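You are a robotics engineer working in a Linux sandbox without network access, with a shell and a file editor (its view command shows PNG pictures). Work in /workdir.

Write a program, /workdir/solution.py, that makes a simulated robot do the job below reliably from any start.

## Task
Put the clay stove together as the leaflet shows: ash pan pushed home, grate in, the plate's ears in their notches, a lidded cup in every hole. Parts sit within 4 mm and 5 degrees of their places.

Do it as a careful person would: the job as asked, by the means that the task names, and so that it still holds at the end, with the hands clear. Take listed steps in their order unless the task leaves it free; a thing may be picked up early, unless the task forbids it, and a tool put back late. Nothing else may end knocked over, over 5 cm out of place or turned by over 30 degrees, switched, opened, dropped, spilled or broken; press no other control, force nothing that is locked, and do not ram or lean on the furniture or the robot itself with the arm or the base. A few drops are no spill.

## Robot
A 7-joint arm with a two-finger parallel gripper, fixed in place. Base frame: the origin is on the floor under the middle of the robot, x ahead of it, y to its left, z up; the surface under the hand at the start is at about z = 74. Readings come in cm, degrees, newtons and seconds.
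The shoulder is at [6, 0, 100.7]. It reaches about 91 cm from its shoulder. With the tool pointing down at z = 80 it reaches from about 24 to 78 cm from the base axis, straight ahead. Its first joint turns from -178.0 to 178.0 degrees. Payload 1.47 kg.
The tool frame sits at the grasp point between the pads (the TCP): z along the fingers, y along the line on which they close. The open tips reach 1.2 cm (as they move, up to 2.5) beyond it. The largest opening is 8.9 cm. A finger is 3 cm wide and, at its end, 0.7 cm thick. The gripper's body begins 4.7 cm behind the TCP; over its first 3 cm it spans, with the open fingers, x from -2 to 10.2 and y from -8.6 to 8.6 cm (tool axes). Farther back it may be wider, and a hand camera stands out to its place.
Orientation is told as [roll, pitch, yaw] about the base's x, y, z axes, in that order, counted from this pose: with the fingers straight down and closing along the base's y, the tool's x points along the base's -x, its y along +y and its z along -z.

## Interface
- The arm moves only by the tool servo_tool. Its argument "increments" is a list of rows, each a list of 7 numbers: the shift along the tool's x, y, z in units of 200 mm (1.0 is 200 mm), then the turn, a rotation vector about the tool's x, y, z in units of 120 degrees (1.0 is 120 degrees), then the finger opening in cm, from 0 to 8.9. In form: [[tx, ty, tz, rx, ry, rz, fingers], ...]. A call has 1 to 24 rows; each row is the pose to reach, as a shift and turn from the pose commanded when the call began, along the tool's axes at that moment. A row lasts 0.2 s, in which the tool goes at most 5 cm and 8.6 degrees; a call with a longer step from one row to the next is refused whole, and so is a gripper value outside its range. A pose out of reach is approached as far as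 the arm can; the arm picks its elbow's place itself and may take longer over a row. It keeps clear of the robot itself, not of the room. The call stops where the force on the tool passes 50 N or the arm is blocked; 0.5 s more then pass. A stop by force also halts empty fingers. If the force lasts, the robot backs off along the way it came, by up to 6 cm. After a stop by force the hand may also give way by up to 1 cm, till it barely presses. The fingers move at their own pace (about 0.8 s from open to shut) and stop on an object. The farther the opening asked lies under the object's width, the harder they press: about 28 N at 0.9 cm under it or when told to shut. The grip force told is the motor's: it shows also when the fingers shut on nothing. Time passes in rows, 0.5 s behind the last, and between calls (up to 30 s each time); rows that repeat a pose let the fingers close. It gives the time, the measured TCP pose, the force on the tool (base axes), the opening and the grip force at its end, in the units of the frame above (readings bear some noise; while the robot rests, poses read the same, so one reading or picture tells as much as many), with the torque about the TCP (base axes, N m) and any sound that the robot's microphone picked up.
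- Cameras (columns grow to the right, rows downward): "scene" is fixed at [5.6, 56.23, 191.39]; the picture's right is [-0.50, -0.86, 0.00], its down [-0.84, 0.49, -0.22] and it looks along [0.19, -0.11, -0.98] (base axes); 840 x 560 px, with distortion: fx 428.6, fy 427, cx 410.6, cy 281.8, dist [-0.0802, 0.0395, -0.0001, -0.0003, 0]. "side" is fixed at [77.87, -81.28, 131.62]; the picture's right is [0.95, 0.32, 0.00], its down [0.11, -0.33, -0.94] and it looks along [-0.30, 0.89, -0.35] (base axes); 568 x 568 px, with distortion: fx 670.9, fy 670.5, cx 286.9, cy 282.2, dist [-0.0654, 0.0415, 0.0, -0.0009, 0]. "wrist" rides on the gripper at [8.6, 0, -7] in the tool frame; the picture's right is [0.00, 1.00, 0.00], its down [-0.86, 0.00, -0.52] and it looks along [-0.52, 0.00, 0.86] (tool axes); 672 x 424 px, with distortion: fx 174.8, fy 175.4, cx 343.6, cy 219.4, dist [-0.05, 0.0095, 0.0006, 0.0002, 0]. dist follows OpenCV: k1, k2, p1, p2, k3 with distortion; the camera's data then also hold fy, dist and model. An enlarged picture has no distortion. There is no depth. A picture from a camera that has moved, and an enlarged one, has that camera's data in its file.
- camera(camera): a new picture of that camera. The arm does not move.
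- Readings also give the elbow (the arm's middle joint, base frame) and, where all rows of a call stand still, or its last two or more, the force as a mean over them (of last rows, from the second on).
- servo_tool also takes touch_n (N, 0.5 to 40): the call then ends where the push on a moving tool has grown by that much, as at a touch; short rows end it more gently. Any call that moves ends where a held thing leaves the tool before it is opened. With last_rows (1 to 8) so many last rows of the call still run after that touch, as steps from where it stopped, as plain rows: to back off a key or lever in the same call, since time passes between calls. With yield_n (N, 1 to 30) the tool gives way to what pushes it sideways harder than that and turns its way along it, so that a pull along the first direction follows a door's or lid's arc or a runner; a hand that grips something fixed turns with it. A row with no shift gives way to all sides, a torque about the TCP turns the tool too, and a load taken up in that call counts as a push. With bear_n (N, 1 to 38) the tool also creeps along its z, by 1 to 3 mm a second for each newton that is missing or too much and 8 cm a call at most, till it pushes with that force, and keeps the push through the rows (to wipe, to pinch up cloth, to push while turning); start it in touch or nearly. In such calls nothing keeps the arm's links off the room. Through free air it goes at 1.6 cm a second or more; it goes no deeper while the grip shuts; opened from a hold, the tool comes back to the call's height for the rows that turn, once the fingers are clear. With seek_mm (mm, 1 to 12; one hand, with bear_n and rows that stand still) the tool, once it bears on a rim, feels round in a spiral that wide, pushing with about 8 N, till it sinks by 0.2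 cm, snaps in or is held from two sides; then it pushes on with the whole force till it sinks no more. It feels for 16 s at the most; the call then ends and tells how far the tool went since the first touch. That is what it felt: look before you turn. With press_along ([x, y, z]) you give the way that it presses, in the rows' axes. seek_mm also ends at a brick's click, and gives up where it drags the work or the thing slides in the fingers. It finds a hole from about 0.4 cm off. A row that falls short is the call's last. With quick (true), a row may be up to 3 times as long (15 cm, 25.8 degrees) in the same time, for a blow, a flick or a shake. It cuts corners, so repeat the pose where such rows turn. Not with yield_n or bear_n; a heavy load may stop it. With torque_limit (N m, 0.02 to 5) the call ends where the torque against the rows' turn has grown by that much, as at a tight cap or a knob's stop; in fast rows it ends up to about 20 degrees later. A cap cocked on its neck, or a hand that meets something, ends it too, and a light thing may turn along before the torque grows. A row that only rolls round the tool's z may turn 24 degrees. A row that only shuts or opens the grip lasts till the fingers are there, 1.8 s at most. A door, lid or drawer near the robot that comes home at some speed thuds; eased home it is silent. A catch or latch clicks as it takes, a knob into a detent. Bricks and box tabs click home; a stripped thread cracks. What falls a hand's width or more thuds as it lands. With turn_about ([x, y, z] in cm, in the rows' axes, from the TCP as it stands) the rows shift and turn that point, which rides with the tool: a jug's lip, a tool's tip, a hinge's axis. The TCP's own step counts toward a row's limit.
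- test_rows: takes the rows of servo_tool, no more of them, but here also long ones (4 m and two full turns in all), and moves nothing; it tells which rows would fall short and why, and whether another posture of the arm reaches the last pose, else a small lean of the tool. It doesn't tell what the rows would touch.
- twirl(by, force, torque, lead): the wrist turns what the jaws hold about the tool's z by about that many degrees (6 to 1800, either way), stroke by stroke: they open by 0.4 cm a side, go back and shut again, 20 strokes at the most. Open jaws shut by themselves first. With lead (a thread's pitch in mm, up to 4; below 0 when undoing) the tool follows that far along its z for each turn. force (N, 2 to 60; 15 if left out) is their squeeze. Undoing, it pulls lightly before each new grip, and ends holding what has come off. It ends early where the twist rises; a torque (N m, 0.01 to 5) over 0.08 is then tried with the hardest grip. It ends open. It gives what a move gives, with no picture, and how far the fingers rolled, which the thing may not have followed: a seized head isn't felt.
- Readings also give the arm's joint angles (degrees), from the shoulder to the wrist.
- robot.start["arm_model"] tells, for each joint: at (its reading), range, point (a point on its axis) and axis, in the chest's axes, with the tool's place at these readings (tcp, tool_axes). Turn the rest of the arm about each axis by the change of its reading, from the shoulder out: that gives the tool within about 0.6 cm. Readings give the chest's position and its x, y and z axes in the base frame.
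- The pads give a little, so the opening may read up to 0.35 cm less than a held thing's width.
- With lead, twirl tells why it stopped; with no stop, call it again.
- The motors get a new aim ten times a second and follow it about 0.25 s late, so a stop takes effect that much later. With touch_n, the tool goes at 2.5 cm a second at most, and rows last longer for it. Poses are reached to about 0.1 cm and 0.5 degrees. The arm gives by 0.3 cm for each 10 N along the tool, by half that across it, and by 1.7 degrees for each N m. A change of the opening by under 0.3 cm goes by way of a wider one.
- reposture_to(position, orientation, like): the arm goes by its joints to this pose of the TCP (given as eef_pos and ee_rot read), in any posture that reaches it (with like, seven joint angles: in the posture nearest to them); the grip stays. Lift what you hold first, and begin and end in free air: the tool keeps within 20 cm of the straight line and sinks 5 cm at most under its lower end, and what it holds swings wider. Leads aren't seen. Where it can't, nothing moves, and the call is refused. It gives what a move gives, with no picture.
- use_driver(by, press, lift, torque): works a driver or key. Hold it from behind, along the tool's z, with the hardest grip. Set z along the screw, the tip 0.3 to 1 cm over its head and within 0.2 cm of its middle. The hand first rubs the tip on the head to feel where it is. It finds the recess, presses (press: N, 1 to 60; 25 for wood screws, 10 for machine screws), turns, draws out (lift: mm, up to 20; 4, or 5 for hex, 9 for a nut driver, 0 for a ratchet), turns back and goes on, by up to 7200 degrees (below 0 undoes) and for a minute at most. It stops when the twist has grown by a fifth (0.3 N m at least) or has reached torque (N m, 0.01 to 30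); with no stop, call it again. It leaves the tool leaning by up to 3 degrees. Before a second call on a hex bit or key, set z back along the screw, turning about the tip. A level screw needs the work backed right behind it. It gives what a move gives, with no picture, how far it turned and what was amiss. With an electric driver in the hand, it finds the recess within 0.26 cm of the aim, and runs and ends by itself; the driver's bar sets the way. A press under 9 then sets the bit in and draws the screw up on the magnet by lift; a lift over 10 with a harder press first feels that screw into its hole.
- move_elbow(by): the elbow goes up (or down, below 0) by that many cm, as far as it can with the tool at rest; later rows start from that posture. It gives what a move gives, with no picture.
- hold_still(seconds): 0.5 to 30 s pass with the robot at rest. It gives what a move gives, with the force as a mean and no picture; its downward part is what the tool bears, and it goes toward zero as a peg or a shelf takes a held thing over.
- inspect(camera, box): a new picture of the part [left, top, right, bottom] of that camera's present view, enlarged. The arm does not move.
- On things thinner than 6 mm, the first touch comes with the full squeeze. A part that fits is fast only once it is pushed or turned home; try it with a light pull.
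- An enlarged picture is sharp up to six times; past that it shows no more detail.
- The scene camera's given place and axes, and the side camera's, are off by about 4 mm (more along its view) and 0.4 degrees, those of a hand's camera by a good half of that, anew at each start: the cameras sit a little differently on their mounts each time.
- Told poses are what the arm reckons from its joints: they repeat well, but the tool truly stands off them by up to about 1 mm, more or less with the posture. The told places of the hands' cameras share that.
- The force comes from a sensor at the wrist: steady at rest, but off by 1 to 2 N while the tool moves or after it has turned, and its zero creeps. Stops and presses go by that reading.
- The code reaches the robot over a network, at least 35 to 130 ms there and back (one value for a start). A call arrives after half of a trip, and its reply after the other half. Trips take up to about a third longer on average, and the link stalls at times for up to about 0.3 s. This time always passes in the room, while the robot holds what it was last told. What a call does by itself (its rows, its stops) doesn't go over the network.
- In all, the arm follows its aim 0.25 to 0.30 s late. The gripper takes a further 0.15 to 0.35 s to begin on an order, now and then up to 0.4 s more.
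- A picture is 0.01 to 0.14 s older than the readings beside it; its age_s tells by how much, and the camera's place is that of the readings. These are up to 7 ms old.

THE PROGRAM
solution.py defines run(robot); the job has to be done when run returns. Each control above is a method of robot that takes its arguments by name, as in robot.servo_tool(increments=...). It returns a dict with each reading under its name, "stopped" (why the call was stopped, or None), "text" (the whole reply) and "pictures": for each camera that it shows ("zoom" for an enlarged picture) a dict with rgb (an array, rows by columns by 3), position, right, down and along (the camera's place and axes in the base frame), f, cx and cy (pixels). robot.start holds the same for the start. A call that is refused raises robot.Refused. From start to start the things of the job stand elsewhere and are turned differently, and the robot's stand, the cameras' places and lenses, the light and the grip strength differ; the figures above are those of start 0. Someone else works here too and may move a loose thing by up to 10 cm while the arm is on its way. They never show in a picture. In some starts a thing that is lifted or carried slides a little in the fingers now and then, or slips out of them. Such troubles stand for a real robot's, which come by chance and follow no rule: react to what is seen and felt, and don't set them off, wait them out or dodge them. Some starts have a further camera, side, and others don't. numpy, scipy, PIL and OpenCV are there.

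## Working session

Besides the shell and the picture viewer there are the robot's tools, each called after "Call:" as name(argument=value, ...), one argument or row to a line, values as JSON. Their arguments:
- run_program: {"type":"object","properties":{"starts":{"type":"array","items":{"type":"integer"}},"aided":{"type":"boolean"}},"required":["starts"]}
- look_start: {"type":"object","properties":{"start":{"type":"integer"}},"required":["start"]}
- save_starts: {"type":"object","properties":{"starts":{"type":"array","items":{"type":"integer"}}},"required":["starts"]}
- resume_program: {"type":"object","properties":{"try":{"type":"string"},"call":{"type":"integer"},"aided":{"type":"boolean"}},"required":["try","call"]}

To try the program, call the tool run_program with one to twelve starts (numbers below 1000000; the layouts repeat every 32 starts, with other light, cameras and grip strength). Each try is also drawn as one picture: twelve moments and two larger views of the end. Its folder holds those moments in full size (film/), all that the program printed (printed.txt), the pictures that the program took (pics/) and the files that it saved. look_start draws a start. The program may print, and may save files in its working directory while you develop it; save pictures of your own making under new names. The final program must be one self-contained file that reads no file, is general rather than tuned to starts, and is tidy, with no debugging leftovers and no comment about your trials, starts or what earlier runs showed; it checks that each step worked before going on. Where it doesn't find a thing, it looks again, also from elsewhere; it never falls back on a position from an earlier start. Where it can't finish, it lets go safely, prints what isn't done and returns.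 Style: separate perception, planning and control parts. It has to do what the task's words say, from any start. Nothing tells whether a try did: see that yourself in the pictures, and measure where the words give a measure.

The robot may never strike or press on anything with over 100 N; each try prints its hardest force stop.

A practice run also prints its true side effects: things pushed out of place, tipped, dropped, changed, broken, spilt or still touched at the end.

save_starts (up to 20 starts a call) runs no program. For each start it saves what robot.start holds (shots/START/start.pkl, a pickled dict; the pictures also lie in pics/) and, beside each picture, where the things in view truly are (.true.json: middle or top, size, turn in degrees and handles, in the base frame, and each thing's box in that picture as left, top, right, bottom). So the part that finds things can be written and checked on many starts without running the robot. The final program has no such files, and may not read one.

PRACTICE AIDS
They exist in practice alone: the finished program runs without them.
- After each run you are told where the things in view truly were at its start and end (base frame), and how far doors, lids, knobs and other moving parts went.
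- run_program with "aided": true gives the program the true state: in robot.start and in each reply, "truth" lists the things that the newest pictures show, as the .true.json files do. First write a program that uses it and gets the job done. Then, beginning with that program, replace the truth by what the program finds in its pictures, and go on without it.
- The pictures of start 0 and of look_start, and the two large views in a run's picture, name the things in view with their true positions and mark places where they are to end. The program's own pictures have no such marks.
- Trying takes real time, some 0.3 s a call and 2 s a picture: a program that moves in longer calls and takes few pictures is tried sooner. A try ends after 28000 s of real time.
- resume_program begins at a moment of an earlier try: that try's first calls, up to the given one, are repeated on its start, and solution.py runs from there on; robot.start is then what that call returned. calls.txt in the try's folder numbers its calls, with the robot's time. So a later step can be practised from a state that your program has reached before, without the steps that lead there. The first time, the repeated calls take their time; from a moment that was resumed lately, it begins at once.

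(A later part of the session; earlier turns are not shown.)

```bash
cd /workdir; sed -n 420,490p src/b_perception.py; cat src/c_planning.py
```

```text
        if self.stove is None:
            self.stove = next(iter(spot(view, STOVE, self.centre, 95)), None)
        if self.stove is None:
            return
        if self.leaflet is None:
            self.leaflet = next(iter(spot(view, LEAFLET, self.stove[:2, 3], 60, least=0.72)), None)
        outline = np.r_[self.table, wood_around(view, self.stove)[:, :2]].astype(np.float32)
        if len(outline) > 2:
            self.table = cv2.convexHull(outline)[:, 0]
            self.notice(view, self.stove[:2, 3], 85)

    def is_on_stove(self, pose):
        return pose[2, 3] > TABLE_Z + 4 and apart(pose, self.stove) < STOVE_RADIUS

    def _stove_body(self):
        return moved(self.stove, lathed((STOVE_RADIUS + 0.4, STOVE_HEIGHT), (9.2, 0)))

    def table_only(self, view):
        """Leaves out of a view what the stove and the leaflet cover."""
        view.hide(self._stove_body())
        if self.leaflet is not None:
            view.hide(moved(self.leaflet, on_leaflet(np.linspace(-21, 21, 9), np.linspace(0, 29.7, 7))))
        return view

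    def strays_only(self, view, kind, on_stove):
        """Leaves out of a view the known things that could be taken for a stray part, or hide one."""
        if not on_stove:
            self.table_only(view)
        elif kind in SMALL_KINDS:
            plate = view.covered_by(moved(self.stove, lathed((10.3, STOVE_HEIGHT))))
            view.clear[view.covered_by(self._stove_body()) & ~plate] = 0
        for part in self.parts:
            if not part.astray and (part.kind in SMALL_KINDS or not (on_stove and part.seated)):
                for solid in part.kind.solids:
                    view.hide(moved(part.pose, solid + 0.3 * unit(solid - solid.mean(0))))
        return view

    def notice(self, view, centre, reach):
        """Brings the loose parts within reach of a point up to date."""
        self.table_only(view)
        for part in self.standing():
            if (view.materials(moved(part.pose, part.kind.colours[0][0])) == WOOD).mean() > 0.6:
                self.parts.remove(part)
        for kind in LOOSE_KINDS:
            if len(self.of(kind, seated=True)) < kind.count:
                for pose in spot(view, kind, centre, reach):
                    if self.inside_table(pose[:3, 3]) > -1:
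                        self._enter(kind, pose)

    def _enter(self, kind, pose):
        near = [part for part in self.parts if not part.seated and not self.is_on_stove(part.pose)
                and (apart(part.pose, pose) < 3.5 or part.kind is kind and kind.count == 1)]
        if not any(part.astray for part in near):
            known = next((part for part in near if part.kind is kind), Part(kind, pose))
            known.pose = pose
            self.parts = [part for part in self.parts if part not in near] + [known]

    def shift(self, offset):
        """Moves all that is known by a level offset."""
        self.table = (self.table + offset[:2]).astype(np.float32)
        for pose in [self.stove, self.leaflet] + [part.pose for part in self.parts]:
            if pose is not None:
                pose[:2, 3] += offset[:2]



# ======================================================================================
# Planning
# ======================================================================================

LEANS = (0, 10, -10, 20, 30, 38)
HEADING_STEP = 15
CARRY_HEIGHT = 5.5     # clears every part that lies on the table
CLASH = 100            # the cost of a pose in which the hand may touch something
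RIGHTING_LEANS = (-35, -28, -20, -10, 0, 10, 20, 30, 40, 50, 58)
DOOR_LEAN = -5         # keeps the palm off the stove's rim while the pan goes in


def twist_of(tool):
    """How far the hand is turned from the middle of its last joint's range."""
    return wrapped(yaw_of(tool) - bearing(tool[:3, 3] - SHOULDER))


def wrist_distance(tool):
    """The distance from the shoulder to the wrist's centre, which lies beside the tool's axis."""
    behind = tool[:3, 3] - 24.7 * tool[:3, 2] - SHOULDER
    along = behind @ tool[:3, 2]
    return np.hypot(along, np.linalg.norm(behind - along * tool[:3, 2]) - 7.6)


def strain(tool):
    """How awkward a pose is for the arm; infinite where it is out of reach."""
    distance, twist = wrist_distance(tool), abs(twist_of(tool))
    outward = tool[:2, 2] @ unit(tool[:2, 3] - SHOULDER[:2])
    if not 15 < distance < 64 or outward > 0.7:     # pointing far outward brings the wrist near the table
        return np.inf
    return ((max(distance - 58, 22 - distance, 0) / 2.5) ** 2
            + (twist / 120) ** 2 + (max(twist - 130, 0) / 25) ** 2)


def grip_pose(pose, grip, heading, lean):
    """The tool pose that grips an upright part; leaning pads take it near their lowest corner."""
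    sine = np.sin(np.radians(lean))
    contact = np.clip(1.7 * sine, -0.9, 0.9)
    point = moved(pose, grip.point) + [0, 0, (1.5 - abs(contact)) * abs(sine)]
    return hand_pose(point, heading, lean) @ frame((contact, 0, -tip_depth(grip.width)))


def squared(hold, grip):
    """A part's pose in the tool's frame once the pads have centred it and squared it to their faces."""
    axis, point = hold[:3, 2], moved(hold, grip.point)
    turn = np.degrees(np.cross(axis, unit(axis * [1, 0, 1])))
    return frame(point * [1, 0, 1], turn) @ frame(-point) @ hold


def righting_lean(kind, hold):
    """The lean that sets a held part down most nearly upright, with the hand off the table; and its tilt then."""
    leans = np.arange(-50, 76)
    up = np.array([np.sin(np.radians(leans)), 0 * leans, -np.cos(np.radians(leans))])
    hand = np.vstack([box_points(box, 20) for box in [PALM_BOX] + UPPER_HAND_BOXES])
    gaps = (hand @ up).min(0) - (moved(hold, kind.corners) @ up).min(0)
    tilts = np.where(gaps > 0.8, np.degrees(np.arccos(np.clip(hold[:3, 2] @ up, -1, 1))), 360)
    return leans[tilts.argmin()], tilts.min()


def stray_grip(part):
    """How to hold a stray part: as usual if it is about upright, else across its widest rim."""
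    if tilt_of(part.pose) < 35 or part.kind not in SMALL_KINDS:
        return part.kind.grip
    point = moved(part.pose, part.kind.middle)
    point[2] = max(point[2] - 1.4, moved(part.pose, part.kind.corners)[:, 2].min() + 0.25)
    return Grip(tuple(moved(inverse(part.pose), point)), 2 * part.kind.radius, CUP.grip.opening)


def viewing_height(kind):
    """How far above its grip the wrist camera sees the whole of a part."""
    return 3 + 0.7 * kind.radius


def polar_pose(direction, distance, z, twist=0.0, lean=0.0, roll=0.0):
    """A tool pose told by its direction and distance from the shoulder."""
    position = moved(upright(*SHOULDER[:2], 0, direction), (distance, 0, z))
    return hand_pose(position, direction + twist, lean, roll)


class Planner:
    """Chooses grips, routes and free places among the things of a world."""

    def __init__(self, world):
        self.world = world

    def _columns(self, without):
        """The obstacles as upright columns: (x, y, top, radius)."""
        parts = [part for part in self.world.parts if part is not without]
        if self.world.stove is not None:
            parts.append(Part(STOVE, self.world.stove))
        columns = [(*moved(part.pose, (x, y, height)), radius)
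                   for part in parts for x, y, radius, height in part.kind.columns]
        columns += [(*moved(raised(part.pose, 4), part.kind.middle), part.kind.radius)
                    for part in parts if part.astray]
        return np.reshape(columns, (-1, 4))

    def _gaps(self, points, without):
        """How far each point lies beside and above each obstacle."""
        columns = self._columns(without)
        beside = np.linalg.norm(points[:, None, :2] - columns[:, :2], axis=2) - columns[:, 3]
        above = points[:, 2:] - columns[:, 2]
        if self.world.leaflet is not None:
            x, y, z = moved(inverse(self.world.leaflet), points).T
            half_width, depth, height = LEAFLET_CORNERS.max(0)
            beside = np.c_[beside, np.max([abs(x) - half_width, -y, y - depth], axis=0) - 2.5]
            above = np.c_[above, z - height * np.clip((y + 2.5) / depth, 0, 1.1)]
        return beside, above

    def clearance(self, points, without=None):
        """How far a body of these points lies from the nearest obstacle that reaches up to it."""
        beside, above = self._gaps(points, without)
        return np.maximum(beside, above)[:, above.min(0) < 0.25].min(initial=np.inf)

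    def _cost(self, tool, part, opening=None):
        """How awkward and cramped a pose is in which the hand takes or leaves a part."""
        cost = max(strain(tool), strain(raised(tool, viewing_height(part.kind))))
        if np.isfinite(cost):
            gap = self.clearance(moved(tool, hand_points(opening or part.kind.grip.opening)), part)
            cost += 4 * max(1.8 - gap, 0) ** 2 + (CLASH if gap < 0.2 else 0)
        return cost

    def _options(self, part, pose, lean):
        """The (cost, heading in the part's frame, tool pose) of each way to grip a part at a pose."""
        turns = (-90, 90) if part.kind is PAN else range(0, 360, HEADING_STEP)
        tools = [grip_pose(pose, part.kind.grip, yaw_of(pose) + turn, lean) for turn in turns]
        return [(self._cost(tool, part), turn, tool) for turn, tool in zip(turns, tools)]

    def grip_for(self, part, goal=None):
        """The best tool pose to take a part, and to bring it to a goal; None if one grip won't do."""
        best, least = None, np.inf
        for lean in LEANS:
            if abs(lean) / 8 < least:
                picks = self._options(part, part.pose, lean)
                pairs = zip(picks, picks) if goal is None else product(
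                    picks, [put for put in self._options(part, goal, lean) if put[0] < CLASH])
                for pick, put in pairs:
                    cost = pick[0] + put[0] + abs(lean) / 8 + abs(twist_of(pick[2]) - twist_of(put[2])) / 360
                    if cost < least and (pick[1] - put[1]) % (part.kind.period or HEADING_STEP) == 0:
                        best, least = pick[2], cost
        return best

    def door_grip(self, pan):
        """The tool pose to take the pan for the door, with the camera over its handle; or None."""
        tool = grip_pose(pan.pose, PAN.grip, yaw_of(pan.pose) - 90, DOOR_LEAN)
        return tool if self._cost(tool, pan) < CLASH else None

    def righting_grip(self, part, grip):
        """The tool pose to take a stray part, leaning so that it can then be turned upright; or None."""
        def cost(tool):
            hold = inverse(tool) @ part.pose
            return (self._cost(tool, part, grip.opening) + 150 * hold[1, 2] ** 2
                    + (righting_lean(part.kind, hold)[1] / 15) ** 2 + abs(hand_angles(tool)[1]) / 20)

        if part.kind is PAN:
            headings = yaw_of(part.pose) + np.array([-90, 90])
        else:
            headings = bearing(part.pose[:3, 2]) + np.arange(0, 360, HEADING_STEP)
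        leans = RIGHTING_LEANS if part.kind in SMALL_KINDS else LEANS
        tool = min((grip_pose(part.pose, grip, *angles) for angles in product(headings, leans)), key=cost)
        return tool if np.isfinite(cost(tool)) else None

    def turned_for(self, part, hold, goal, tool):
        """Of the turns in which a held part fits its goal, the one that the hand gets to most easily."""
        def cost(pose):
            release = pose @ inverse(hold)
            return self._cost(release, part) + abs(twist_of(release) - twist_of(tool)) / 360

        yaws = range(0, 360, part.kind.period or HEADING_STEP)
        return min((goal @ upright(0, 0, 0, yaw) for yaw in yaws), key=cost)

    def _doorway_gap(self, points):
        """How far points lie from the strip before the door that the pan and the hand need."""
        x, y, _ = moved(inverse(self.world.stove), points).T
        return np.max([abs(x) - 7, -33 - y, y + 7], axis=0)

    def in_doorway(self):
        return [part for part in self.world.standing() if part.kind is not PAN
                and self._doorway_gap(moved(part.pose, part.kind.corners)).min() < 0]

    def _free_points(self, part):
        """Points of the table, best first, at which a part is out of the way and easy to reach."""
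        points = level_grid((*part.pose[:2, 3], TABLE_Z), 60, 2.0).reshape(-1, 3)
        distance = np.linalg.norm((points - SHOULDER)[:, :2], axis=1)
        room = np.min([self._gaps(points, part)[0].min(1) - 2.8, self._doorway_gap(points) - 1,
                       np.linalg.norm(points - self.world.stove[:3, 3], axis=1) - STOVE_RADIUS - 7,
                       self.world.inside_table(points) - 5], axis=0) - part.kind.radius - 6 * part.astray
        cost = (np.linalg.norm(points - part.pose[:3, 3], axis=1) + 30 * np.maximum(-room, 0)
                + 5 * np.maximum(abs(distance - 47) - 15 + 6 * part.astray, 0))
        return points[np.argsort(cost)]

    def set_down_pose(self, part, hold):
        """The tool pose that sets a held part, as upright as can be, on a free place of the table."""
        lean, tilt = righting_lean(part.kind, hold)
        choices = []
        for point in self._free_points(part)[:200]:
            for twist in (-90, 90) if abs(lean) > max(LEANS) + 5 else (0, -45, 45, -90, 90):
                tool = hand_pose((0, 0, 0), bearing(point - SHOULDER) + twist, lean)
                bottom = (*moved(tool @ hold, part.kind.middle)[:2], moved(tool @ hold, part.kind.corners)[:, 2].min())
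                tool = frame(point - bottom) @ tool
                choices.append((self._cost(tool, part, WIDEST if tilt > 20 else None), tool))
            if min(cost for cost, _ in choices) < 5:
                break
        return min(choices, key=lambda choice: choice[0])[1]

    def lookout(self, point, height, twist=0.0, lean=0):
        """A tool pose from which the wrist camera looks at a point, if it can with this lean."""
        heading = bearing(point - SHOULDER) + twist
        tools = []
        for more, shift in product((0, 10, -10, 20, 30, 45), (0, -4)):
            tool = hand_pose(point, heading, lean + more) @ frame((shift, 0, -height))
            tool = raised(tool, max(self._safe_height(moved(tool, hand_points(WIDEST)), None), 0))
            tools.append((strain(tool) + abs(more) / 12 + abs(shift) / 3, tool))
        return min(tools, key=lambda choice: choice[0])[1]

    def route(self, start, goal, last_joint, opening, load=None, hold=None):
        """Poses from start to goal: round the shoulder, and up and down as the obstacles demand."""
        def polar(tool, near_twist):
            offset = tool[:3, 3] - SHOULDER
            twist = near_twist + wrapped(twist_of(tool) - near_twist)
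            return np.array([bearing(offset), np.hypot(*offset[:2]), 0, twist, *hand_angles(tool)[1:]])

        first, last = polar(start, -last_joint), polar(goal, 0.0)
        count = 2 + int(np.linalg.norm((last - first) * [0.7, 0.7, 0, 0.17, 0.3, 0.3]))
        level = [polar_pose(*values) for values in np.linspace(first, last, count)]
        body = hand_points(opening) if load is None else np.r_[hand_points(opening), moved(hold, load.kind.corners)]
        heights = np.array([self._safe_height(moved(tool, body), load) for tool in level])
        heights[[0, -1]] = np.maximum(heights[[0, -1]], [start[2, 3], goal[2, 3]])
        heights = np.minimum(np.maximum.accumulate(heights), np.maximum.accumulate(heights[::-1])[::-1])
        heights = (heights - 1.5 * abs(np.arange(count) - np.arange(count)[:, None])).max(1)
        return [raised(tool, height) for tool, height in zip(level, heights)] + [goal]

    def _safe_height(self, points, without):
        """How far these points have to be lifted to pass over everything near them."""
        beside, above = self._gaps(points, without)
        return max(TABLE_Z + CARRY_HEIGHT - points[:, 2].min(), 2.0 - above[beside < 2.5].min(initial=np.inf))
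```

```bash
cd /workdir; cat src/d_control.py
```

```text
# ======================================================================================
# Control
# ======================================================================================


def rotation_vector(pose):
    return Rotation.from_matrix(pose[:3, :3]).as_rotvec(degrees=True)


def paced(path, stride):
    """Rows along a path that gather speed, go at most `stride` and 7 degrees each, and ease off."""
    path = np.array(path)
    marks = np.cumsum([0] + [max(np.linalg.norm(step[:3, 3]) / stride,
                                 np.linalg.norm(rotation_vector(step)) / 7.0, 1e-4)
                             for step in inverse(path[:-1]) @ path[1:]])
    ramp = np.arange(1, np.ceil(marks[-1]) + 3)
    progress = np.cumsum(np.minimum(3, np.minimum(ramp, ramp[::-1])))
    stops = progress / progress[-1] * marks[-1]
    rows = np.tile(np.eye(4), (len(stops), 1, 1))
    rows[:, :3, :3] = Slerp(marks, Rotation.from_matrix(path[:, :3, :3]))(stops).as_matrix()
    rows[:, :3, 3] = np.stack([np.interp(stops, marks, axis) for axis in path[:, :3, 3].T], 1)
    return rows


def offset(pose, other):
    """The shift and the turn that lead from one pose to another, in the first one's axes."""
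    step = inverse(pose) @ other
    return step[:3, 3], rotation_vector(step)


def difference(pose, other):
    """How unlike two poses are; 5 degrees count as a centimetre."""
    shift, turn = offset(pose, other)
    return np.hypot(np.linalg.norm(shift), np.linalg.norm(turn) / 5)


class Arm:
    """Moves the tool and keeps the newest readings."""

    ROWS_PER_CALL = 22
    SHIFT_SLACK, TURN_SLACK = 0.08, 0.4     # by this much the tool may rest beside its aim

    def __init__(self, robot):
        self.robot = robot
        self._take(robot.start)
        self.aim = self.pose
        self.fingers = min(self.opening, WIDEST)

    def _take(self, reply):
        roll, pitch, yaw = reply["ee_rot"]
        self.pose = hand_pose(reply["eef_pos"], yaw - 180, pitch, roll)
        self.opening = reply["grip_width"]
        self.joints = reply["joint angles"]
        self.elbow = np.array(reply["elbow"])
        return reply.get("stopped")

    def _call(self, control, **arguments):
        try:
            return self._take(control(**arguments))
        except self.robot.Refused as refusal:
            raise Setback(f"the robot refused a move: {refusal}") from refusal

    def _send(self, poses, **options):
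        """Runs rows to these poses; gives why they were stopped, or None."""
        for first in range(0, len(poses), self.ROWS_PER_CALL):
            batch = poses[first:first + self.ROWS_PER_CALL]
            rows = [np.r_[shift / 20, turn / 120, self.fingers].tolist()
                    for shift, turn in (offset(self.aim, pose) for pose in batch)]
            stopped = self._call(self.robot.servo_tool, increments=rows, **options)
            reached = min(batch, key=partial(difference, self.pose)) if stopped else batch[-1]
            shift, turn = offset(reached, self.pose)
            self.aim = reached @ frame(shift - shift.clip(-self.SHIFT_SLACK, self.SHIFT_SLACK),
                                       turn - turn.clip(-self.TURN_SLACK, self.TURN_SLACK))
            if stopped or difference(reached, self.pose) > 0.8:
                return stopped or "out of reach"
        return None

    def move(self, *path, stride=3.0):
        """Goes through free air along these poses."""
        stopped = self._send(paced([self.aim, *path], stride))
        if stopped:
            raise Setback(f"the arm did not arrive: {stopped}")

    def feel(self, goal, force=5.0, stride=0.5):
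        """Goes slowly toward a pose till it meets this force; tells whether it was stopped."""
        return self._send(paced([self.aim, goal], stride), touch_n=force) is not None

    def grip(self, opening):
        """Sets the fingers and waits for them."""
        self.fingers = float(np.clip(opening, 0, WIDEST))
        self._send([self.aim])

    def is_wound_up(self):
        """Whether the first and third joints have drifted against each other."""
        return abs(self.joints[2]) > 55

    def unwind(self):
        """Takes the posture with the elbow straight up; this needs free air all round."""
        like = [bearing(self.pose[:3, 3] - SHOULDER), 0, 0, self.joints[3], 0, *self.joints[5:]]
        heading, lean, roll = hand_angles(self.pose)
        self._call(self.robot.reposture_to, position=self.pose[:3, 3].tolist(),
                   orientation=[roll, lean, wrapped(heading + 180)], like=like)
        self.aim = self.pose


class Handler:
    """Takes parts and puts them down, and looks and feels whether that worked."""

    def __init__(self, arm, eyes, world, planner):
        self.arm, self.eyes, self.world, self.planner = arm, eyes, world, planner
        self.load = None    # the part in the fingers
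        self.grip = None    # how it is held
        self.hold = None    # its pose in the tool's frame

    # ---- Moving and looking ----

    def _follow_route(self, goal):
        opening = self.grip.width if self.load else self.arm.fingers
        self.arm.move(*self.planner.route(self.arm.aim, goal, self.arm.joints[-1], opening, self.load, self.hold))

    def travel(self, goal):
        if self.load is None and self.arm.is_wound_up():
            self._follow_route(polar_pose(bearing(self.arm.pose[:3, 3] - SHOULDER), 44, TABLE_Z + 36))
            self.arm.unwind()
        self._follow_route(goal)
        self.check_load()

    def look_at(self, point, radius, height, twist=0.0, lean=0):
        """Goes to a lookout and gives a close view of what lies within a radius of a point."""
        self.arm.fingers = WIDEST
        self.travel(self.planner.lookout(point, height, twist, lean))
        return self.eyes.close_up(point + ring(radius, 0))

    def close_up(self, kind, pose):
        return self.eyes.close_up(moved(pose, kind.corners * [1.15, 1.15, 1] + np.sign(kind.corners) * [1, 1, 0]))

    def is_holding(self):
        return self.load is not None and self.arm.opening > self.grip.width - 0.7

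    def check_load(self):
        if self.load and not self.is_holding():
            raise Setback(f"the {self.load.kind.name} slipped out")

    def look_at_load(self):
        """Sees how the load lies in the fingers."""
        self.check_load()
        kind = self.load.kind
        hold, share = measure_held(self.close_up(kind, self.arm.pose @ self.hold), kind, self.hold)
        if share > 0.4:
            self.hold = hold

    # ---- Taking ----

    def pick(self, part, plan):
        """Takes a standing part with the tool pose that `plan(part)` gives for its present place."""
        kind = part.kind
        heading, lean, _ = hand_angles(self._hover(part, plan))
        view = self.world.table_only(self.close_up(kind, part.pose))
        pose, share = measure([view], kind.edges, part.pose, STANDING, 0.7)
        if share < (0.6 if kind in SMALL_KINDS else 0.45):
            part.astray = True
            raise Setback(f"the {kind.name} does not stand as expected")
        heading += wrapped(yaw_of(pose) - yaw_of(part.pose), kind.period or 1)
        part.pose = pose
        self._grasp(part, kind.grip, grip_pose(pose, kind.grip, heading, lean))

    def _hover(self, part, plan):
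        """Brings the hand over a part, following it if it has been moved; gives the pose to grip it."""
        self.arm.fingers = part.kind.grip.opening
        for _ in range(4):
            tool, expected = plan(part), part.pose
            if tool is None:
                raise Setback(f"the {part.kind.name} is out of reach")
            self.travel(raised(tool, viewing_height(part.kind)))
            self.world.notice(self.eyes.wrist(), expected[:2, 3], 20)
            if part not in self.world.parts:
                break
            turn = wrapped(yaw_of(part.pose) - yaw_of(expected), part.kind.period or 1)
            if apart(part.pose, expected) < 2.0 and abs(turn) < 10:
                return frame(part.pose[:3, 3], (0, 0, turn)) @ frame(-expected[:3, 3]) @ tool
        raise Setback(f"the {part.kind.name} is no longer where it was")

    def _grasp(self, part, grip, tool):
        """Comes down round a part and closes the fingers on it."""
        self.arm.move(raised(tool, 3.6), stride=2.0)
        if self.arm.feel(tool, 6) and self.arm.pose[2, 3] > tool[2, 3] + 0.4:
            raise Setback("the fingers met something on the way down")
        self.arm.grip(grip.width - 1.3)
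        if abs(self.arm.opening - grip.width) > 0.5:
            raise Setback(f"the fingers did not close on the {part.kind.name}")
        self.load, self.grip, self.hold = part, grip, squared(inverse(self.arm.pose) @ part.pose, grip)
        self._draw_clear()

    def _draw_clear(self):
        """Draws the load out from under the stove's rim, if it lies there."""
        pose, centre = self.arm.aim @ self.hold, self.world.stove[:3, 3]
        nearest = np.linalg.norm((moved(pose, self.load.kind.corners) - centre)[:, :2], axis=1).min()
        if pose[2, 3] < TABLE_Z + 5 and nearest < STOVE_RADIUS + 0.4 and not self.world.is_on_stove(pose):
            outward = unit((pose[:3, 3] - centre) * [1, 1, 0]) * (STOVE_RADIUS + 0.8 - nearest)
            if self.arm.feel(frame(outward + [0, 0, 0.2]) @ self.arm.aim, 12):
                raise Setback(f"the {self.load.kind.name} is caught under the stove")

    # ---- Putting ----

    def insert(self, goal, approach):
        """Carries the load to `approach` above a goal, lowers it till it rests there, and lets go."""
        goal = self.planner.turned_for(self.load, self.hold, goal, self.arm.aim)
        self.travel(raised(goal @ inverse(self.hold), approach))
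        for nudge in [(0, 0, 0), (0, 0, 0), *ring(0.25, 0, 4)]:
            self.look_at_load()
            release = frame(nudge) @ goal @ inverse(self.hold)
            self.arm.move(raised(release, approach))
            touched = (self.arm.feel(raised(release, 1.3), 4)
                       or self.arm.feel(raised(release, -0.8), 8, stride=0.18))
            self.check_load()
            if not touched:
                raise Setback(f"nothing bears the {self.load.kind.name}")
            if self.arm.pose[2, 3] - release[2, 3] < 0.35:
                self.let_go()
                return
            self.arm.move(raised(release, approach), stride=1.0)
        raise Setback(f"the {self.load.kind.name} did not go down")

    def set_down(self, release=None):
        """Puts the load on the table: with this tool pose, or else on a free place."""
        part = self.load
        part.pose = self.arm.pose @ self.hold
        if release is None:
            release = self.planner.set_down_pose(part, self.hold)
        self.travel(raised(release, CARRY_HEIGHT))
        if not self.arm.feel(raised(release, 0.8), 4):
            self.arm.feel(raised(release, -1.0), 3, stride=0.2)
        self.check_load()
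        self.let_go()
        part.pose = upright(*moved(part.pose, (0, 0, 1))[:2], TABLE_Z, yaw_of(part.pose))
        part.astray = False

    def let_go(self):
        """Opens the fingers and rises to where the part is in full view."""
        part, self.load = self.load, None
        part.pose = self.arm.pose @ self.hold
        self.arm.grip(self.grip.opening if tilt_of(part.pose) < 20 else WIDEST)
        self.arm.move(raised(self.arm.aim, viewing_height(part.kind)), stride=2.0)

    def free_hand(self):
        """Sets down what the fingers still hold, or else opens them and lifts the hand."""
        if self.is_holding():
            self._draw_clear()
            self.set_down()
            return
        if self.load:
            self.world.parts.remove(self.load)
            self.load = None
        self.arm.grip(max(self.arm.fingers, self.arm.opening + 1.3))
        self.arm.move(raised(self.arm.aim, np.clip(TABLE_Z + 30 - self.arm.aim[2, 3], 0, 6)), stride=1.5)

    # ---- Parts that have fallen ----

    def examine(self, part):
        """Looks at a stray part from three sides to see how it lies; tells whether it is there."""
        kind, on_stove = part.kind, self.world.is_on_stove(part.pose)
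        centre = moved(part.pose, kind.middle)
        views = [self.world.strays_only(self.look_at(centre, kind.radius + 5, 15, twist, -22), kind, on_stove)
                 for twist in (-110, 0, 110)]
        lowest = TABLE_Z + on_stove * (GRATE_Z if kind is GRATE else PLATE_Z)
        pose, share = fit_silhouette(views, kind, centre, (lowest, lowest + (5.5 if on_stove else 2.5)))
        part.pose = right_way_round(views, pose) if kind is CUP else pose
        if kind is not CUP and tilt_of(pose) < 35:
            pose, agreement = measure(views, kind.edges, pose, UNSETTLED, 0.8)
            if agreement > 0.45:
                part.pose, share = pose, 1.0
        return share > 0.75

    def rescue(self, part):
        """Stands a stray part upright on the table."""
        if not self.examine(part):
            self.world.parts.remove(part)
        elif tilt_of(part.pose) < 2 and abs(part.pose[2, 3] - TABLE_Z) < 0.2 and part.tries < 2:
            part.pose, part.astray = upright(*part.pose[:2, 3], TABLE_Z, yaw_of(part.pose)), False
        else:
            grip = stray_grip(part)
            tool = self.planner.righting_grip(part, grip)
            if tool is None:
                raise Setback(f"the {part.kind.name} has fallen out of reach")
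            self.arm.fingers = grip.opening
            self.travel(raised(tool, 6))
            self._grasp(part, grip, tool)
            self.set_down()
```

```bash
cd /workdir; cat src/e_job.py; cat dev/wrap.py dev/drop.py dev/build.sh dev/ed.py dev/sum.py dev/lg.sh dev/lib.py
```

```text
# ======================================================================================
# The job
# ======================================================================================

# Where the pan's middle lies along the stove's y axis.
PAN_CLEAR, PAN_AT_DOOR, PAN_HALF_IN = -22.8, -19.4, -14.6
PAN_HOME = CHAMBER_BACK - PAN_NOSE


def sits_at(kind, pose, goal, slack=0.38):
    """Whether a part, as measured, is as near to its place as one that is properly seated."""
    shift = moved(pose, kind.middle) - moved(goal, kind.middle)
    turn = wrapped(yaw_of(pose) - yaw_of(goal), kind.period or 1)
    return (np.hypot(*shift[:2]) < slack and abs(shift[2]) < 0.5 and abs(turn) < 3.5
            and tilt_of(pose) < (4.0 if kind is LID else 2.5))


class Job:
    """Assembles the stove step by step and checks each step."""

    def __init__(self, robot):
        self.arm = Arm(robot)
        self.eyes = Eyes(robot, self.arm)
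        self.world = World(SHOULDER[:2])
        self.planner = Planner(self.world)
        self.hand = Handler(self.arm, self.eyes, self.world, self.planner)

    # ---- Finding things ----

    def wide_views(self):
        """Views of the whole table: with the arm drawn to either side, then from the wrist."""
        side = -np.copysign(80, self.eyes.scene_position[1])
        self.arm.fingers = WIDEST
        for direction in (side, -side):
            self.hand.travel(polar_pose(direction, 32, TABLE_Z + 34))
            yield self.eyes.scene()
        if self.world.stove is not None:
            for point in moved(self.world.stove, ring(STOVE_RADIUS + 7, 0, 5)):
                self.hand.travel(self.planner.lookout(point, 20))
                yield self.eyes.wrist()
        for direction in np.linspace(-side, side, 5):
            self.hand.travel(polar_pose(direction, 48, TABLE_Z + 34, lean=25))
            yield self.eyes.wrist()

    def stove_view(self, height, twist=0.0):
        top = moved(self.world.stove, (0, 0, STOVE_HEIGHT))
        return self.hand.look_at(top, STOVE_RADIUS + 2.5, height, twist)

    def find_things(self):
        """Finds everything, then measures the stove and the wrist camera's mounting together."""
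        for view in self.wide_views():
            self.world.survey(view)
            if self.world.is_complete():
                break
        if self.world.stove is None:
            raise Setback("the stove is not in sight")
        views = [self.stove_view(height, twist) for height, twist in ((16, 0), (11, -100), (9, 0), (11, 100))]
        fix, stove, share = calibrate(views, measure_empty_stove(views[0], self.world.stove)[0])
        if share < 0.45:
            self.world.stove = None
            raise Setback("the stove could not be measured")
        error = stove[:3, 3] - self.world.stove[:3, 3]
        self.eyes.correct(fix, error)
        self.world.shift(error)
        self.world.stove = stove

    def suspects(self, kind):
        """Points at which a missing part may lie: first on the stove, then on the table."""
        world = self.world
        if kind is not PAN:
            centre = moved(world.stove, (0, 0, 3 + (GRATE_Z if kind is GRATE else PLATE_Z)))
            points = patches(world.strays_only(self.stove_view(16), kind, True), kind, centre, 24)
            yield from (point for point in points if world.is_on_stove(frame(point)))
        for view in self.wide_views():
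            world.survey(view)
            if not world.lacks(kind):
                return
            points = patches(world.strays_only(view, kind, False), kind, moved(world.stove, (0, 0, 1.5)), 85)
            yield from [point for point in points if world.inside_table(point) > 0][:2]

    def search(self, kind):
        """Looks for missing parts of a kind, and stands up those that have fallen."""
        for point in self.suspects(kind):
            self.world.parts.append(Part(kind, frame(point - kind.middle), astray=True))
            self.hand.rescue(self.world.parts[-1])
            if not self.world.lacks(kind):
                return

    def loose(self, kind):
        """The part of this kind that is to be taken next: the one nearest to the stove."""
        for part in [part for part in self.world.parts if part.astray and (part.kind is kind or part.tries < 3)]:
            part.tries += 1
            self.hand.rescue(part)
        if self.world.lacks(kind):
            self.search(kind)
        parts = self.world.of(kind, seated=False)
        if not parts:
            raise Setback(f"no loose {kind.name} is in sight")
        return min(parts, key=lambda part: apart(part.pose, self.world.stove))

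    # ---- The ash pan ----

    def pan_at(self, y, x=0.0, lift=0.0):
        return self.world.stove @ upright(x, y, SILL_Z + lift)

    def fit_pan(self):
        pan = self.loose(PAN)
        while self.planner.in_doorway():
            self.hand.pick(self.planner.in_doorway()[0], self.planner.grip_for)
            self.hand.set_down()
        x, y, _ = moved(inverse(self.world.stove) @ pan.pose, (0, PAN_NOSE, 0))
        if abs(x) > 0.7 or y < PAN_AT_DOOR + PAN_NOSE + 2.5:
            self.start_pan(pan)
        self.push_pan_home(pan)

    def start_pan(self, pan):
        """Slides the pan's nose into the door and lets go."""
        hand = self.hand
        if self.planner.door_grip(pan) is None:
            before_door = self.pan_at(PAN_CLEAR, lift=-SILL_Z)
            hand.pick(pan, partial(self.planner.grip_for, goal=before_door))
            hand.set_down(before_door @ inverse(hand.hold))
        hand.pick(pan, self.planner.door_grip)

        def tool_at(y, x=0.0, lift=0.3):
            return self.pan_at(y, x, lift) @ inverse(hand.hold)

        hand.travel(tool_at(PAN_CLEAR, lift=3.5))
        for x in (0, 0, 0.17, -0.17, 0.34, -0.34):
            hand.look_at_load()
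            if self.arm.feel(tool_at(PAN_AT_DOOR, x)):
                raise Setback("something stands before the door")
            if not self.arm.feel(tool_at(PAN_HALF_IN, x), stride=0.25):
                self.arm.feel(tool_at(PAN_HALF_IN, x, -0.1), 3, stride=0.15)
                return hand.let_go()
            hand.check_load()
            self.arm.move(tool_at(PAN_AT_DOOR, x), tool_at(PAN_CLEAR, lift=1.5), stride=0.6)
        raise Setback("the ash pan caught at the door")

    def push_pan_home(self, pan):
        """Pushes the pan by its knob till it meets the back of the chamber."""
        def behind(pose, gap):
            return grip_pose(pose @ upright(0, -gap, 0), PAN_PUSH, yaw_of(self.world.stove) - 90, 0)

        def look(pose):
            self.arm.fingers = WIDEST
            self.hand.travel(raised(behind(pose, -1.0), 9))
            view = self.world.table_only(self.hand.close_up(PAN, pose))
            pan.pose, share = measure([view], PAN.seated_edges, pose, SLIDING)
            if share < 0.4:
                raise Setback("the ash pan's handle is not in sight")

        look(pan.pose)
        self.arm.fingers = PAN_PUSH.opening
        self.arm.move(raised(behind(pan.pose, 1.0), 4.0), stride=1.5)
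        if self.arm.feel(raised(behind(pan.pose, 1.0), 0.3)):
            raise Setback("the fingers met something on the way down")
        home = self.pan_at(PAN_HOME)
        stopped = self.arm.feel(behind(home, 0.8), 10) or self.arm.feel(behind(home, -0.8), 5, stride=0.1)
        short = moved(inverse(home), behind(home, 0)[:3, 3])[1] - moved(inverse(home), self.arm.pose[:3, 3])[1]
        pan.pose = self.pan_at(PAN_HOME - short)
        self.arm.move(behind(pan.pose, 1.0), raised(behind(pan.pose, 1.5), 5), stride=1.5)
        look(pan.pose)
        if not (stopped and short < 0.3 and sits_at(PAN, pan.pose, home, slack=0.5)):
            raise Setback("the ash pan is not home")
        pan.seated = True

    # ---- The parts that go in from above ----

    def seat(self, kind, goal, approach=3.5):
        """Brings a part to its place in the stove and sees that it sits there."""
        part = self.loose(kind)
        if self.planner.grip_for(part, goal) is None:
            self.hand.pick(part, self.planner.grip_for)
            self.hand.set_down()
        self.hand.pick(part, partial(self.planner.grip_for, goal=goal))
        self.hand.insert(goal, approach)
        if not self.confirm(part, goal, [self.hand.close_up(kind, part.pose)]):
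            raise Setback(f"the {kind.name} does not sit properly")

    @staticmethod
    def confirm(part, goal, views, slack=0.38):
        """Measures a part in the stove and notes whether it sits at its goal."""
        part.pose, share = measure(views, part.kind.seated_edges, part.pose, UNSETTLED)
        part.seated = share > 0.45 and sits_at(part.kind, part.pose, goal, slack)
        part.astray = not part.seated
        if part.seated:
            part.pose = upright(*part.pose[:2, 3], goal[2, 3], yaw_of(part.pose))
        return part.seated

    def seat_all(self, kind, goals):
        """Fills these places, the farthest first, then looks them all over from two sides."""
        for goal in sorted(goals, key=partial(apart, frame(SHOULDER)), reverse=True):
            if all(apart(goal, part.pose) > 2 for part in self.world.of(kind, seated=True)):
                self.seat(kind, goal)
        views = [self.stove_view(14, twist) for twist in (-80, 80)]
        if not all([self.confirm(part, part.pose, views, 0.7) for part in self.world.of(kind, seated=True)]):
            raise Setback(f"a {kind.name} has come out of its place")

    def fit_grate(self):
        self.seat(GRATE, raised(self.world.stove, GRATE_Z), approach=6.5)

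    def fit_plate(self):
        self.seat(PLATE, raised(self.world.stove, PLATE_Z))

    def fit_cups(self):
        plate = self.world.of(PLATE, seated=True)[0].pose
        self.seat_all(CUP, [plate @ upright(*hole, CUP_IN_PLATE) for hole in HOLES])

    def fit_lids(self):
        self.seat_all(LID, [raised(cup.pose, LID_ON_CUP) for cup in self.world.of(CUP, seated=True)])

    # ---- The whole ----

    def recover(self):
        """Frees the hand and sees how things lie around it."""
        self.hand.free_hand()
        if self.world.stove is not None:
            self.world.notice(self.eyes.wrist(), self.arm.pose[:2, 3], 25)

    def withdraw(self):
        self.hand.free_hand()
        self.hand.travel(polar_pose(bearing(self.arm.pose[:3, 3] - SHOULDER), 38, TABLE_Z + 34))

    def attempt(self, name, step, tries):
        """Tries a step till it works; tells whether it did."""
        for number in range(tries):
            try:
                if number:
                    self.recover()
                step()
                return True
            except Setback as setback:
                print(f"{name}: {setback}")
        return False

    def run(self):
        steps = [("finding the parts", self.find_things, 4), ("ash pan", self.fit_pan, 12),
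                 ("grate", self.fit_grate, 10), ("mould plate", self.fit_plate, 10),
                 ("cups", self.fit_cups, 24), ("lids", self.fit_lids, 24)]
        while steps and self.attempt(*steps[0]):
            steps.pop(0)
        self.attempt("withdrawing", self.withdraw, 3)
        print("Not done: " + ", ".join(step[0] for step in steps) if steps else "The stove is put together.")


def run(robot):
    Job(robot).run()


# ---- DEV ----
import pickle as _pk, time as _tm, traceback as _tb
np.set_printoptions(precision=2, suppress=True, linewidth=200)
_N={'clay stove':STOVE,'ash pan':PAN,'fire grate':GRATE,'mould plate':PLATE,'clay cake cup':CUP,'clay cup lid':LID}
class _D: f=None; truth=None; n=0; t=0; job=None; rec=[]; pics=0; prev=None; depth=0
def _log(*a):
    print('[%d %.0f]'%(_D.n,_D.t),' '*_D.depth,*a,file=_D.f,flush=True)
def _fmt(o): return '%s %s yaw %s tilt %s z %s'%(o['name'][-5:],o['centre'],o.get('yaw'),o.get('tilt'),o.get('foot_top_z'))
class _R:
    def __init__(s,r): s._r=r; s.start=r.start; s.Refused=r.Refused
    def __getattr__(s,k):
        fn=getattr(s._r,k)
        def call(**kw):
            _D.n+=1
            try: r=fn(**kw)
            except s._r.Refused as e:
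                _log('REFUSED',k,e); raise
            _D.t=r.get('time_s',_D.t)
            for p in r.get('pictures',{}).values(): _D.pics+=1; p['id']=_D.n
            if k not in('camera','inspect'):
                extra={q:r[q] for q in r if q not in ('stopped','text','time_s','eef_pos','ee_rot','force','mean force','torque','grip_width','finger_force','joint angles','elbow',"joints allow a turn about the tool's z of",'chest position','chest axes','truth','pictures')}
                _log('.',k[:5],len(kw.get('increments',[])),kw.get('touch_n',''),r['eef_pos'],r['ee_rot'],'F',r['force'],'w',r['grip_width'],'q',[round(q) for q in r['joint angles']],('STOP '+r['stopped'][:150]) if r['stopped'] else '',extra or '', r['text'][:120].replace('\n',' ') if 'short' in r['text'] else '')
            if r.get('truth'):
                T=r['truth']; held=_D.job and _D.job.load
                if _D.prev is not None:
                    for o in T:
                        same=[p for p in _D.prev if p['name']==o['name']]
                        near=held and _N.get(o['name']) is held.kind and np.linalg.norm(np.array(o['centre'])-(r.get('eef_pos') or _D.job.arm.pose[:3,3]))<6
                        if near and 'eef_pos' in r and k=='servo_tool': _log('     held',np.subtract(o['centre'],r['eef_pos']),'yaw',o['yaw'],'tilt',o['tilt'],o['foot_top_z'])
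                        if not near and not any(np.linalg.norm(np.subtract(p['centre'],o['centre']))<0.15 and abs(p.get('tilt',0)-o.get('tilt',0))<2 for p in same): _log('   CHANGED',_fmt(o))
                _D.prev=T+[p for p in (_D.prev or []) if p not in T][:60]; _D.truth=T
            return r
        return call
def _vs(kind,pose):
    c=[o for o in _D.truth or [] if _N.get(o['name']) is kind]
    if not c: return ''
    h=max(q[3] for q in kind.columns); mid=moved(pose,(0,0,h/2))
    o=min(c,key=lambda o:np.linalg.norm(mid-o['centre']))
    return 'err %s dyaw %.1f true tilt %s'%(mid-o['centre'],wrapped(yaw_of(pose)-o['yaw'],kind.period or 360) if kind.period or kind is STOVE else 0,o.get('tilt'))
def _kind(edges):
    for k in _N.values():
        if edges is k.edges or edges is k.seated_edges: return k
    for k in _N.values():
        if (np.abs(k.edges['point']-edges['point'][0]).sum(1)<1e-6).any(): return k
_view_init=View.__init__
def _vi(s,picture,fix): _view_init(s,picture,fix); s.id=picture.get('id'); s.picture=picture
View.__init__=_vi
def _pack(v): return dict(pic={k:(cv2.imencode('.jpg',np.asarray(x),[1,96])[1] if k=='rgb' else x) for k,x in v.picture.items()},fix=inverse(v.told)@v.pose,tool=v.tool,clear=np.packbits(v.clear))
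_views={}
_measure=measure
def measure(views,edges,guess,*a,**k):
    p,s=_measure(views,edges,guess,*a,**k); kind=_kind(edges)
    _log('measure pic',*[v.id for v in views],kind and kind.name,p[:3,3],'yaw %.1f tilt %.1f share %.2f'%(yaw_of(p),tilt_of(p),s),'moved',p[:3,3]-guess[:3,3],_vs(kind,p) if kind else '')
    for view in views: _views[view.id]=_pack(view); _D.rec.append(dict(id=view.id,kind=kind and kind.name,edges=edges,guess=guess,pose=p,share=s,truth=_D.truth,args=a))
    return p,s
_fs=fit_silhouette
def fit_silhouette(views,kind,centre,heights):
    t=_tm.process_time(); p,s=_fs(views,kind,centre,heights)
    _log('SILHOUETTE pic',*[v.id for v in views],kind.name,p[:3,3],'tilt %.0f share %.2f cpu %.0f'%(tilt_of(p),s,_tm.process_time()-t),_vs(kind,p))
    for v in views: _views[v.id]=_pack(v)
    _D.sil.append(dict(ids=[v.id for v in views],kind=kind.name,centre=centre,heights=heights,pose=p,share=s,truth=_D.truth))
    return p,s
_D.sil=[]
_calibrate=calibrate
def calibrate(views,stove):
    f,p,s=_calibrate(views,stove); _log('calibrate',f[:3,3],rotation_vector(f),p[:3,3],'yaw %.2f share %.2f'%(yaw_of(p),s),_vs(STOVE,p))
    for v in views: _views[v.id]=dict(_pack(v),fix=f); _D.rec.append(dict(id=v.id,kind='stove',edges=STOVE.edges,guess=stove,pose=p,share=s,truth=_D.truth))
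    return f,p,s
def _trace(cls,name):
    fn=getattr(cls,name)
    def w(s,*a,**k):
        (_log if cls is not World else lambda *a:0)('>',name,*[x.kind.name+str(x.pose[:3,3]) if isinstance(x,Part) else x.name for x in a if isinstance(x,(Part,Kind))]); _D.depth+=1
        try: return fn(s,*a,**k)
        except Setback as e:
            if not getattr(e,'seen',0): e.seen=1; _log('SETBACK',e)
            raise
        finally:
            _D.depth-=1
            if cls is World:
                _views[a[0].id]=_pack(a[0]); _log('world pic',a[0].id,' '.join('%s(%.1f,%.1f)'%(p.kind.name[-5:],*p.pose[:2,3]) for p in s.parts if not p.seated), *(['leaflet',s.leaflet[:2,3],round(yaw_of(s.leaflet))] if name=='survey' and s.leaflet is not None else []))
    setattr(cls,name,w)
for _c in [c for c in list(globals().values()) if isinstance(c,type) and c.__name__ in ('Job','Handler')]:
    for _n,_f in list(vars(_c).items()):
        if callable(_f) and not isinstance(_f,staticmethod) and _n[0]!='_' and _n not in('suspects','look_at','__init__','run','steps','wide_views','check_load','pan_at','part_view','stove_view','travel','is_holding','close_up','_follow_route','open_place','attempt','grasp','locate','look_at_load','let_go','loose','hover'): _trace(_c,_n)
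_trace(World,'survey'); _trace(World,'notice')
_send0=Arm._send
def _send(s,poses,**k):
    r=_send0(s,poses,**k)
    if not r:
        a,b=offset(poses[-1],s.pose); c,d=offset(poses[-1],s.aim)
        if abs(c).max()>0.01 or abs(d).max()>0.03: _log('   miss',a,b)
    return r
Arm._send=_send
_job_init=Job.__init__
def _ji(s,r): _job_init(s,r); _D.job=getattr(s,'hand',s)
Job.__init__=_ji
_run=run
def run(robot):
    _D.f=open('log.txt','w'); _D.truth=_D.prev=robot.start.get('truth'); t0=_tm.time(); c0=_tm.process_time()
    try: _run(_R(robot))
    except Exception: _log(_tb.format_exc()); print(_tb.format_exc()[-700:])
    _log('END real %.0f cpu %.0f pics %d'%(_tm.time()-t0,_tm.process_time()-c0,_D.pics))
    if _D.truth:
        o=[o for o in _D.truth if o['name']=='clay stove']
        if o:
            S=inverse(upright(*o[0]['centre'][:2],74,o[0]['yaw']))
            for q in _D.truth: _log('FINAL',q['name'],moved(S,q['centre']),round(wrapped(q.get('yaw',0)-o[0]['yaw'])),q.get('tilt'))
    _pk.dump(dict(rec=_D.rec,views=_views,sil=_D.sil),open('rec.pkl','wb'))

# dev only: lets parts fall on the way, to exercise the recovery
_rng=np.random.default_rng(int(_tm.time()*1000)%100000)
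_DROP={'ash pan':0.3,'grate':0.4,'mould plate':0.3,'cup':0.35,'lid':0.35}
_fr=Handler._follow_route
def _follow(s,goal):
    if s.load and not s.load.astray and _rng.random()<_DROP[s.load.kind.name]:
        rows=paced([s.arm.aim,*s.planner.route(s.arm.aim,goal,s.arm.joints[-1],s.grip.width,s.load,s.hold)],3.0)
        k=_rng.integers(max(4,len(rows)-12),len(rows)+1)
        s.arm._send(rows[:k]); _log('DROPPING',s.load.kind.name,'from',(s.arm.pose@s.hold)[:3,3],'stove dist %.1f'%apart(s.arm.pose,s.world.stove))
        f=s.arm.fingers; s.arm.grip(s.grip.width+0.9); s.arm.move(raised(s.arm.aim,3)); s.arm.grip(f); return
    _fr(s,goal)
Handler._follow_route=_follow
#!/bin/bash
cd /workdir
cat src/[a-z]_*.py > solution.py
if [ "$1" != "final" ]; then cat dev/wrap.py >> solution.py; for f in "$@"; do cat $f >> solution.py; done; fi
python3 -c "import solution" && wc -l solution.py
def sub(f,a,b):
    f='/workdir/src/'+{'A':'a_model','B':'b_perception','C':'c_planning','D':'d_control','E':'e_job'}[f]+'.py' if len(f)==1 else f
    s=open(f).read(); assert s.count(a)==1,(f,s.count(a),a); open(f,'w').write(s.replace(a,b))
def span(f,a,b,new):
    """replace from marker a up to (not including) marker b (None: end)"""
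    f='/workdir/src/'+{'A':'a_model','B':'b_perception','C':'c_planning','D':'d_control','E':'e_job'}[f]+'.py' if len(f)==1 else f
    s=open(f).read(); assert s.count(a)==1,(f,s.count(a),a); i=s.index(a); j=len(s) if b is None else s.index(b,i+1); open(f,'w').write(s[:i]+new+s[j:])
import sys,glob,re,numpy as np
for pat in sys.argv[1:]:
  for d in sorted(glob.glob(f'/workdir/runs/{pat}*')):
    try: L=open(d+'/log.txt').read().split('\n')
    except Exception as e: print(d,e); continue
    print('==',d.split('/')[-1],[l for l in L if 'END real' in l])
    last=[]
    for i,l in enumerate(L):
        l=re.sub(' +',' ',l).replace('the arm did not arrive: ','').replace('; the commanded pose is now the measured one','')
        if 'SETBACK' in l:
            last.append(re.sub(r'[\d]','',l))
            if len(last)>2 and len(set(last[-3:]))==1: continue
        if 'SILHOUETTE' in l or 'DROPPING' in l or 'SETBACK' in l or 'REFUSED' in l or 'Error' in l: print('  ',l[:150])
        if 'CHANGED' in l:
            m=re.search(r'\[([-\d.]+), ([-\d.]+), ([-\d.]+)\] yaw (\S+) tilt (\S+)',l)
            if 'stove' in l or (m and m[5]!='None' and float(m[5])>3): print('  ',l[:150])
    bad=[];n=0
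    for l in L:
        m=re.search(r'FINAL (.*?) \[(.*?)\] (\S+) (\S+)',l)
        if not m: continue
        name=m[1]; p=np.array(m[2].split(),float)+[0,0,74]; tilt=float(m[4]) if m[4]!='None' else 0; yaw=float(m[3])
        H=[(6.8*np.cos(a),6.8*np.sin(a)) for a in np.radians(np.arange(30,360,60))]
        G={'ash pan':[(0,-5.5,76.2)],'fire grate':[(0,0,80.7)],'mould plate':[(0,0,85.9)],'clay cake cup':[(*h,85.1) for h in H],'clay cup lid':[(*h,87.4) for h in H]}.get(name)
        if not G: continue
        n+=1; e=min(np.linalg.norm(p-g) for g in G)
        if e>0.25 or tilt>1 or (name in('ash pan','mould plate') and abs((yaw+90)%180-90)>1): bad.append('%s %.2f t%d y%d'%(name[-5:],e,tilt,yaw))
    print("   final",n,len(bad),bad[:5])
#!/bin/bash
# lg.sh run from to
awk -v a=$2 -v b=$3 '{n=substr($1,2)+0; if(n>=a&&n<=b)print}' /workdir/runs/$1*/log.txt | grep -v 'FINAL\| miss ' | sed 's/  */ /g; s/STOP stopped in/STOP/; s/the force on the tool changed by as much as was asked.*/touch/; s/, /,/g' | cut -c1-${4:-170}
import sys,pickle,json,glob,time,os
sys.path.insert(0,'/workdir/dev'); from montage import montage
exec(''.join(open(f).read() for f in sorted(glob.glob('/workdir/src/[a-z]_*.py'))))
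np.set_printoptions(precision=2,suppress=True,linewidth=170)
N={'clay stove':STOVE,'ash pan':PAN,'fire grate':GRATE,'mould plate':PLATE,'clay cake cup':CUP,'clay cup lid':LID}
K={k.name:k for k in N.values()}
def load(run):
    d=sorted(glob.glob(f'/workdir/runs/{run}*'))[0]; return pickle.load(open(d+'/rec.pkl','rb'))
def view(R,i,fix=None):
    e=R['views'][i]; pic=dict(e['pic']); pic['rgb']=cv2.imdecode(pic['rgb'],1)
    v=View(pic,e['fix'] if fix is None else fix); v.tool=e['tool']; v.rgb=pic['rgb']; v.id=i
    v.clear=np.unpackbits(e['clear'])[:v.clear.size].reshape(v.clear.shape).copy(); return v
def draw(v,edges,pose,im=None):
    if im is None:
        im=np.array(v.rgb[...,::-1]); im=(255*(im/255.)**0.75).astype(np.uint8); im[v.clear==0]=im[v.clear==0]//4*3+np.array([50,0,0],np.uint8)
        cv2.putText(im,str(v.id),(5,25),0,0.8,(255,255,0),2)
    if edges is None: return im
    P=inverse(v.pose)@pose
    pts,nm,_=find_edges(v,edges,P,0.12)
    q=moved(P,edges['point']); facing=-(np.cross(edges['tangent']@P[:3,:3].T,P[:3,2])*unit(q)).sum(1)
    for p in v.project(moved(pose,edges['point'][(edges['side']==0)|(edges['side']*facing>0.03)])): cv2.circle(im,tuple(int(round(x)) for x in p),1,(0,0,255),-1)
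    ok=np.abs((moved(P,pts)*nm).sum(1))<0.07
    for p in v.project(moved(pose,pts[ok])): cv2.circle(im,tuple(int(round(x)) for x in p),1,(0,255,0),-1)
    return im
if __name__=='__main__':
    R=load(sys.argv[1]); ims=[]
    for i in map(int,sys.argv[2:]):
        v=view(R,i); im=draw(v,None,None)
        rs=[r for r in R['rec'] if r['id']==i]
        for r in {r['kind']:r for r in rs}.values(): im=draw(v,r['edges'],r['pose'],im)
        ims.append(im)
    montage(ims,'/workdir/view/m.jpg',2 if len(ims)<5 else 3,672 if len(ims)<5 else 520)
```

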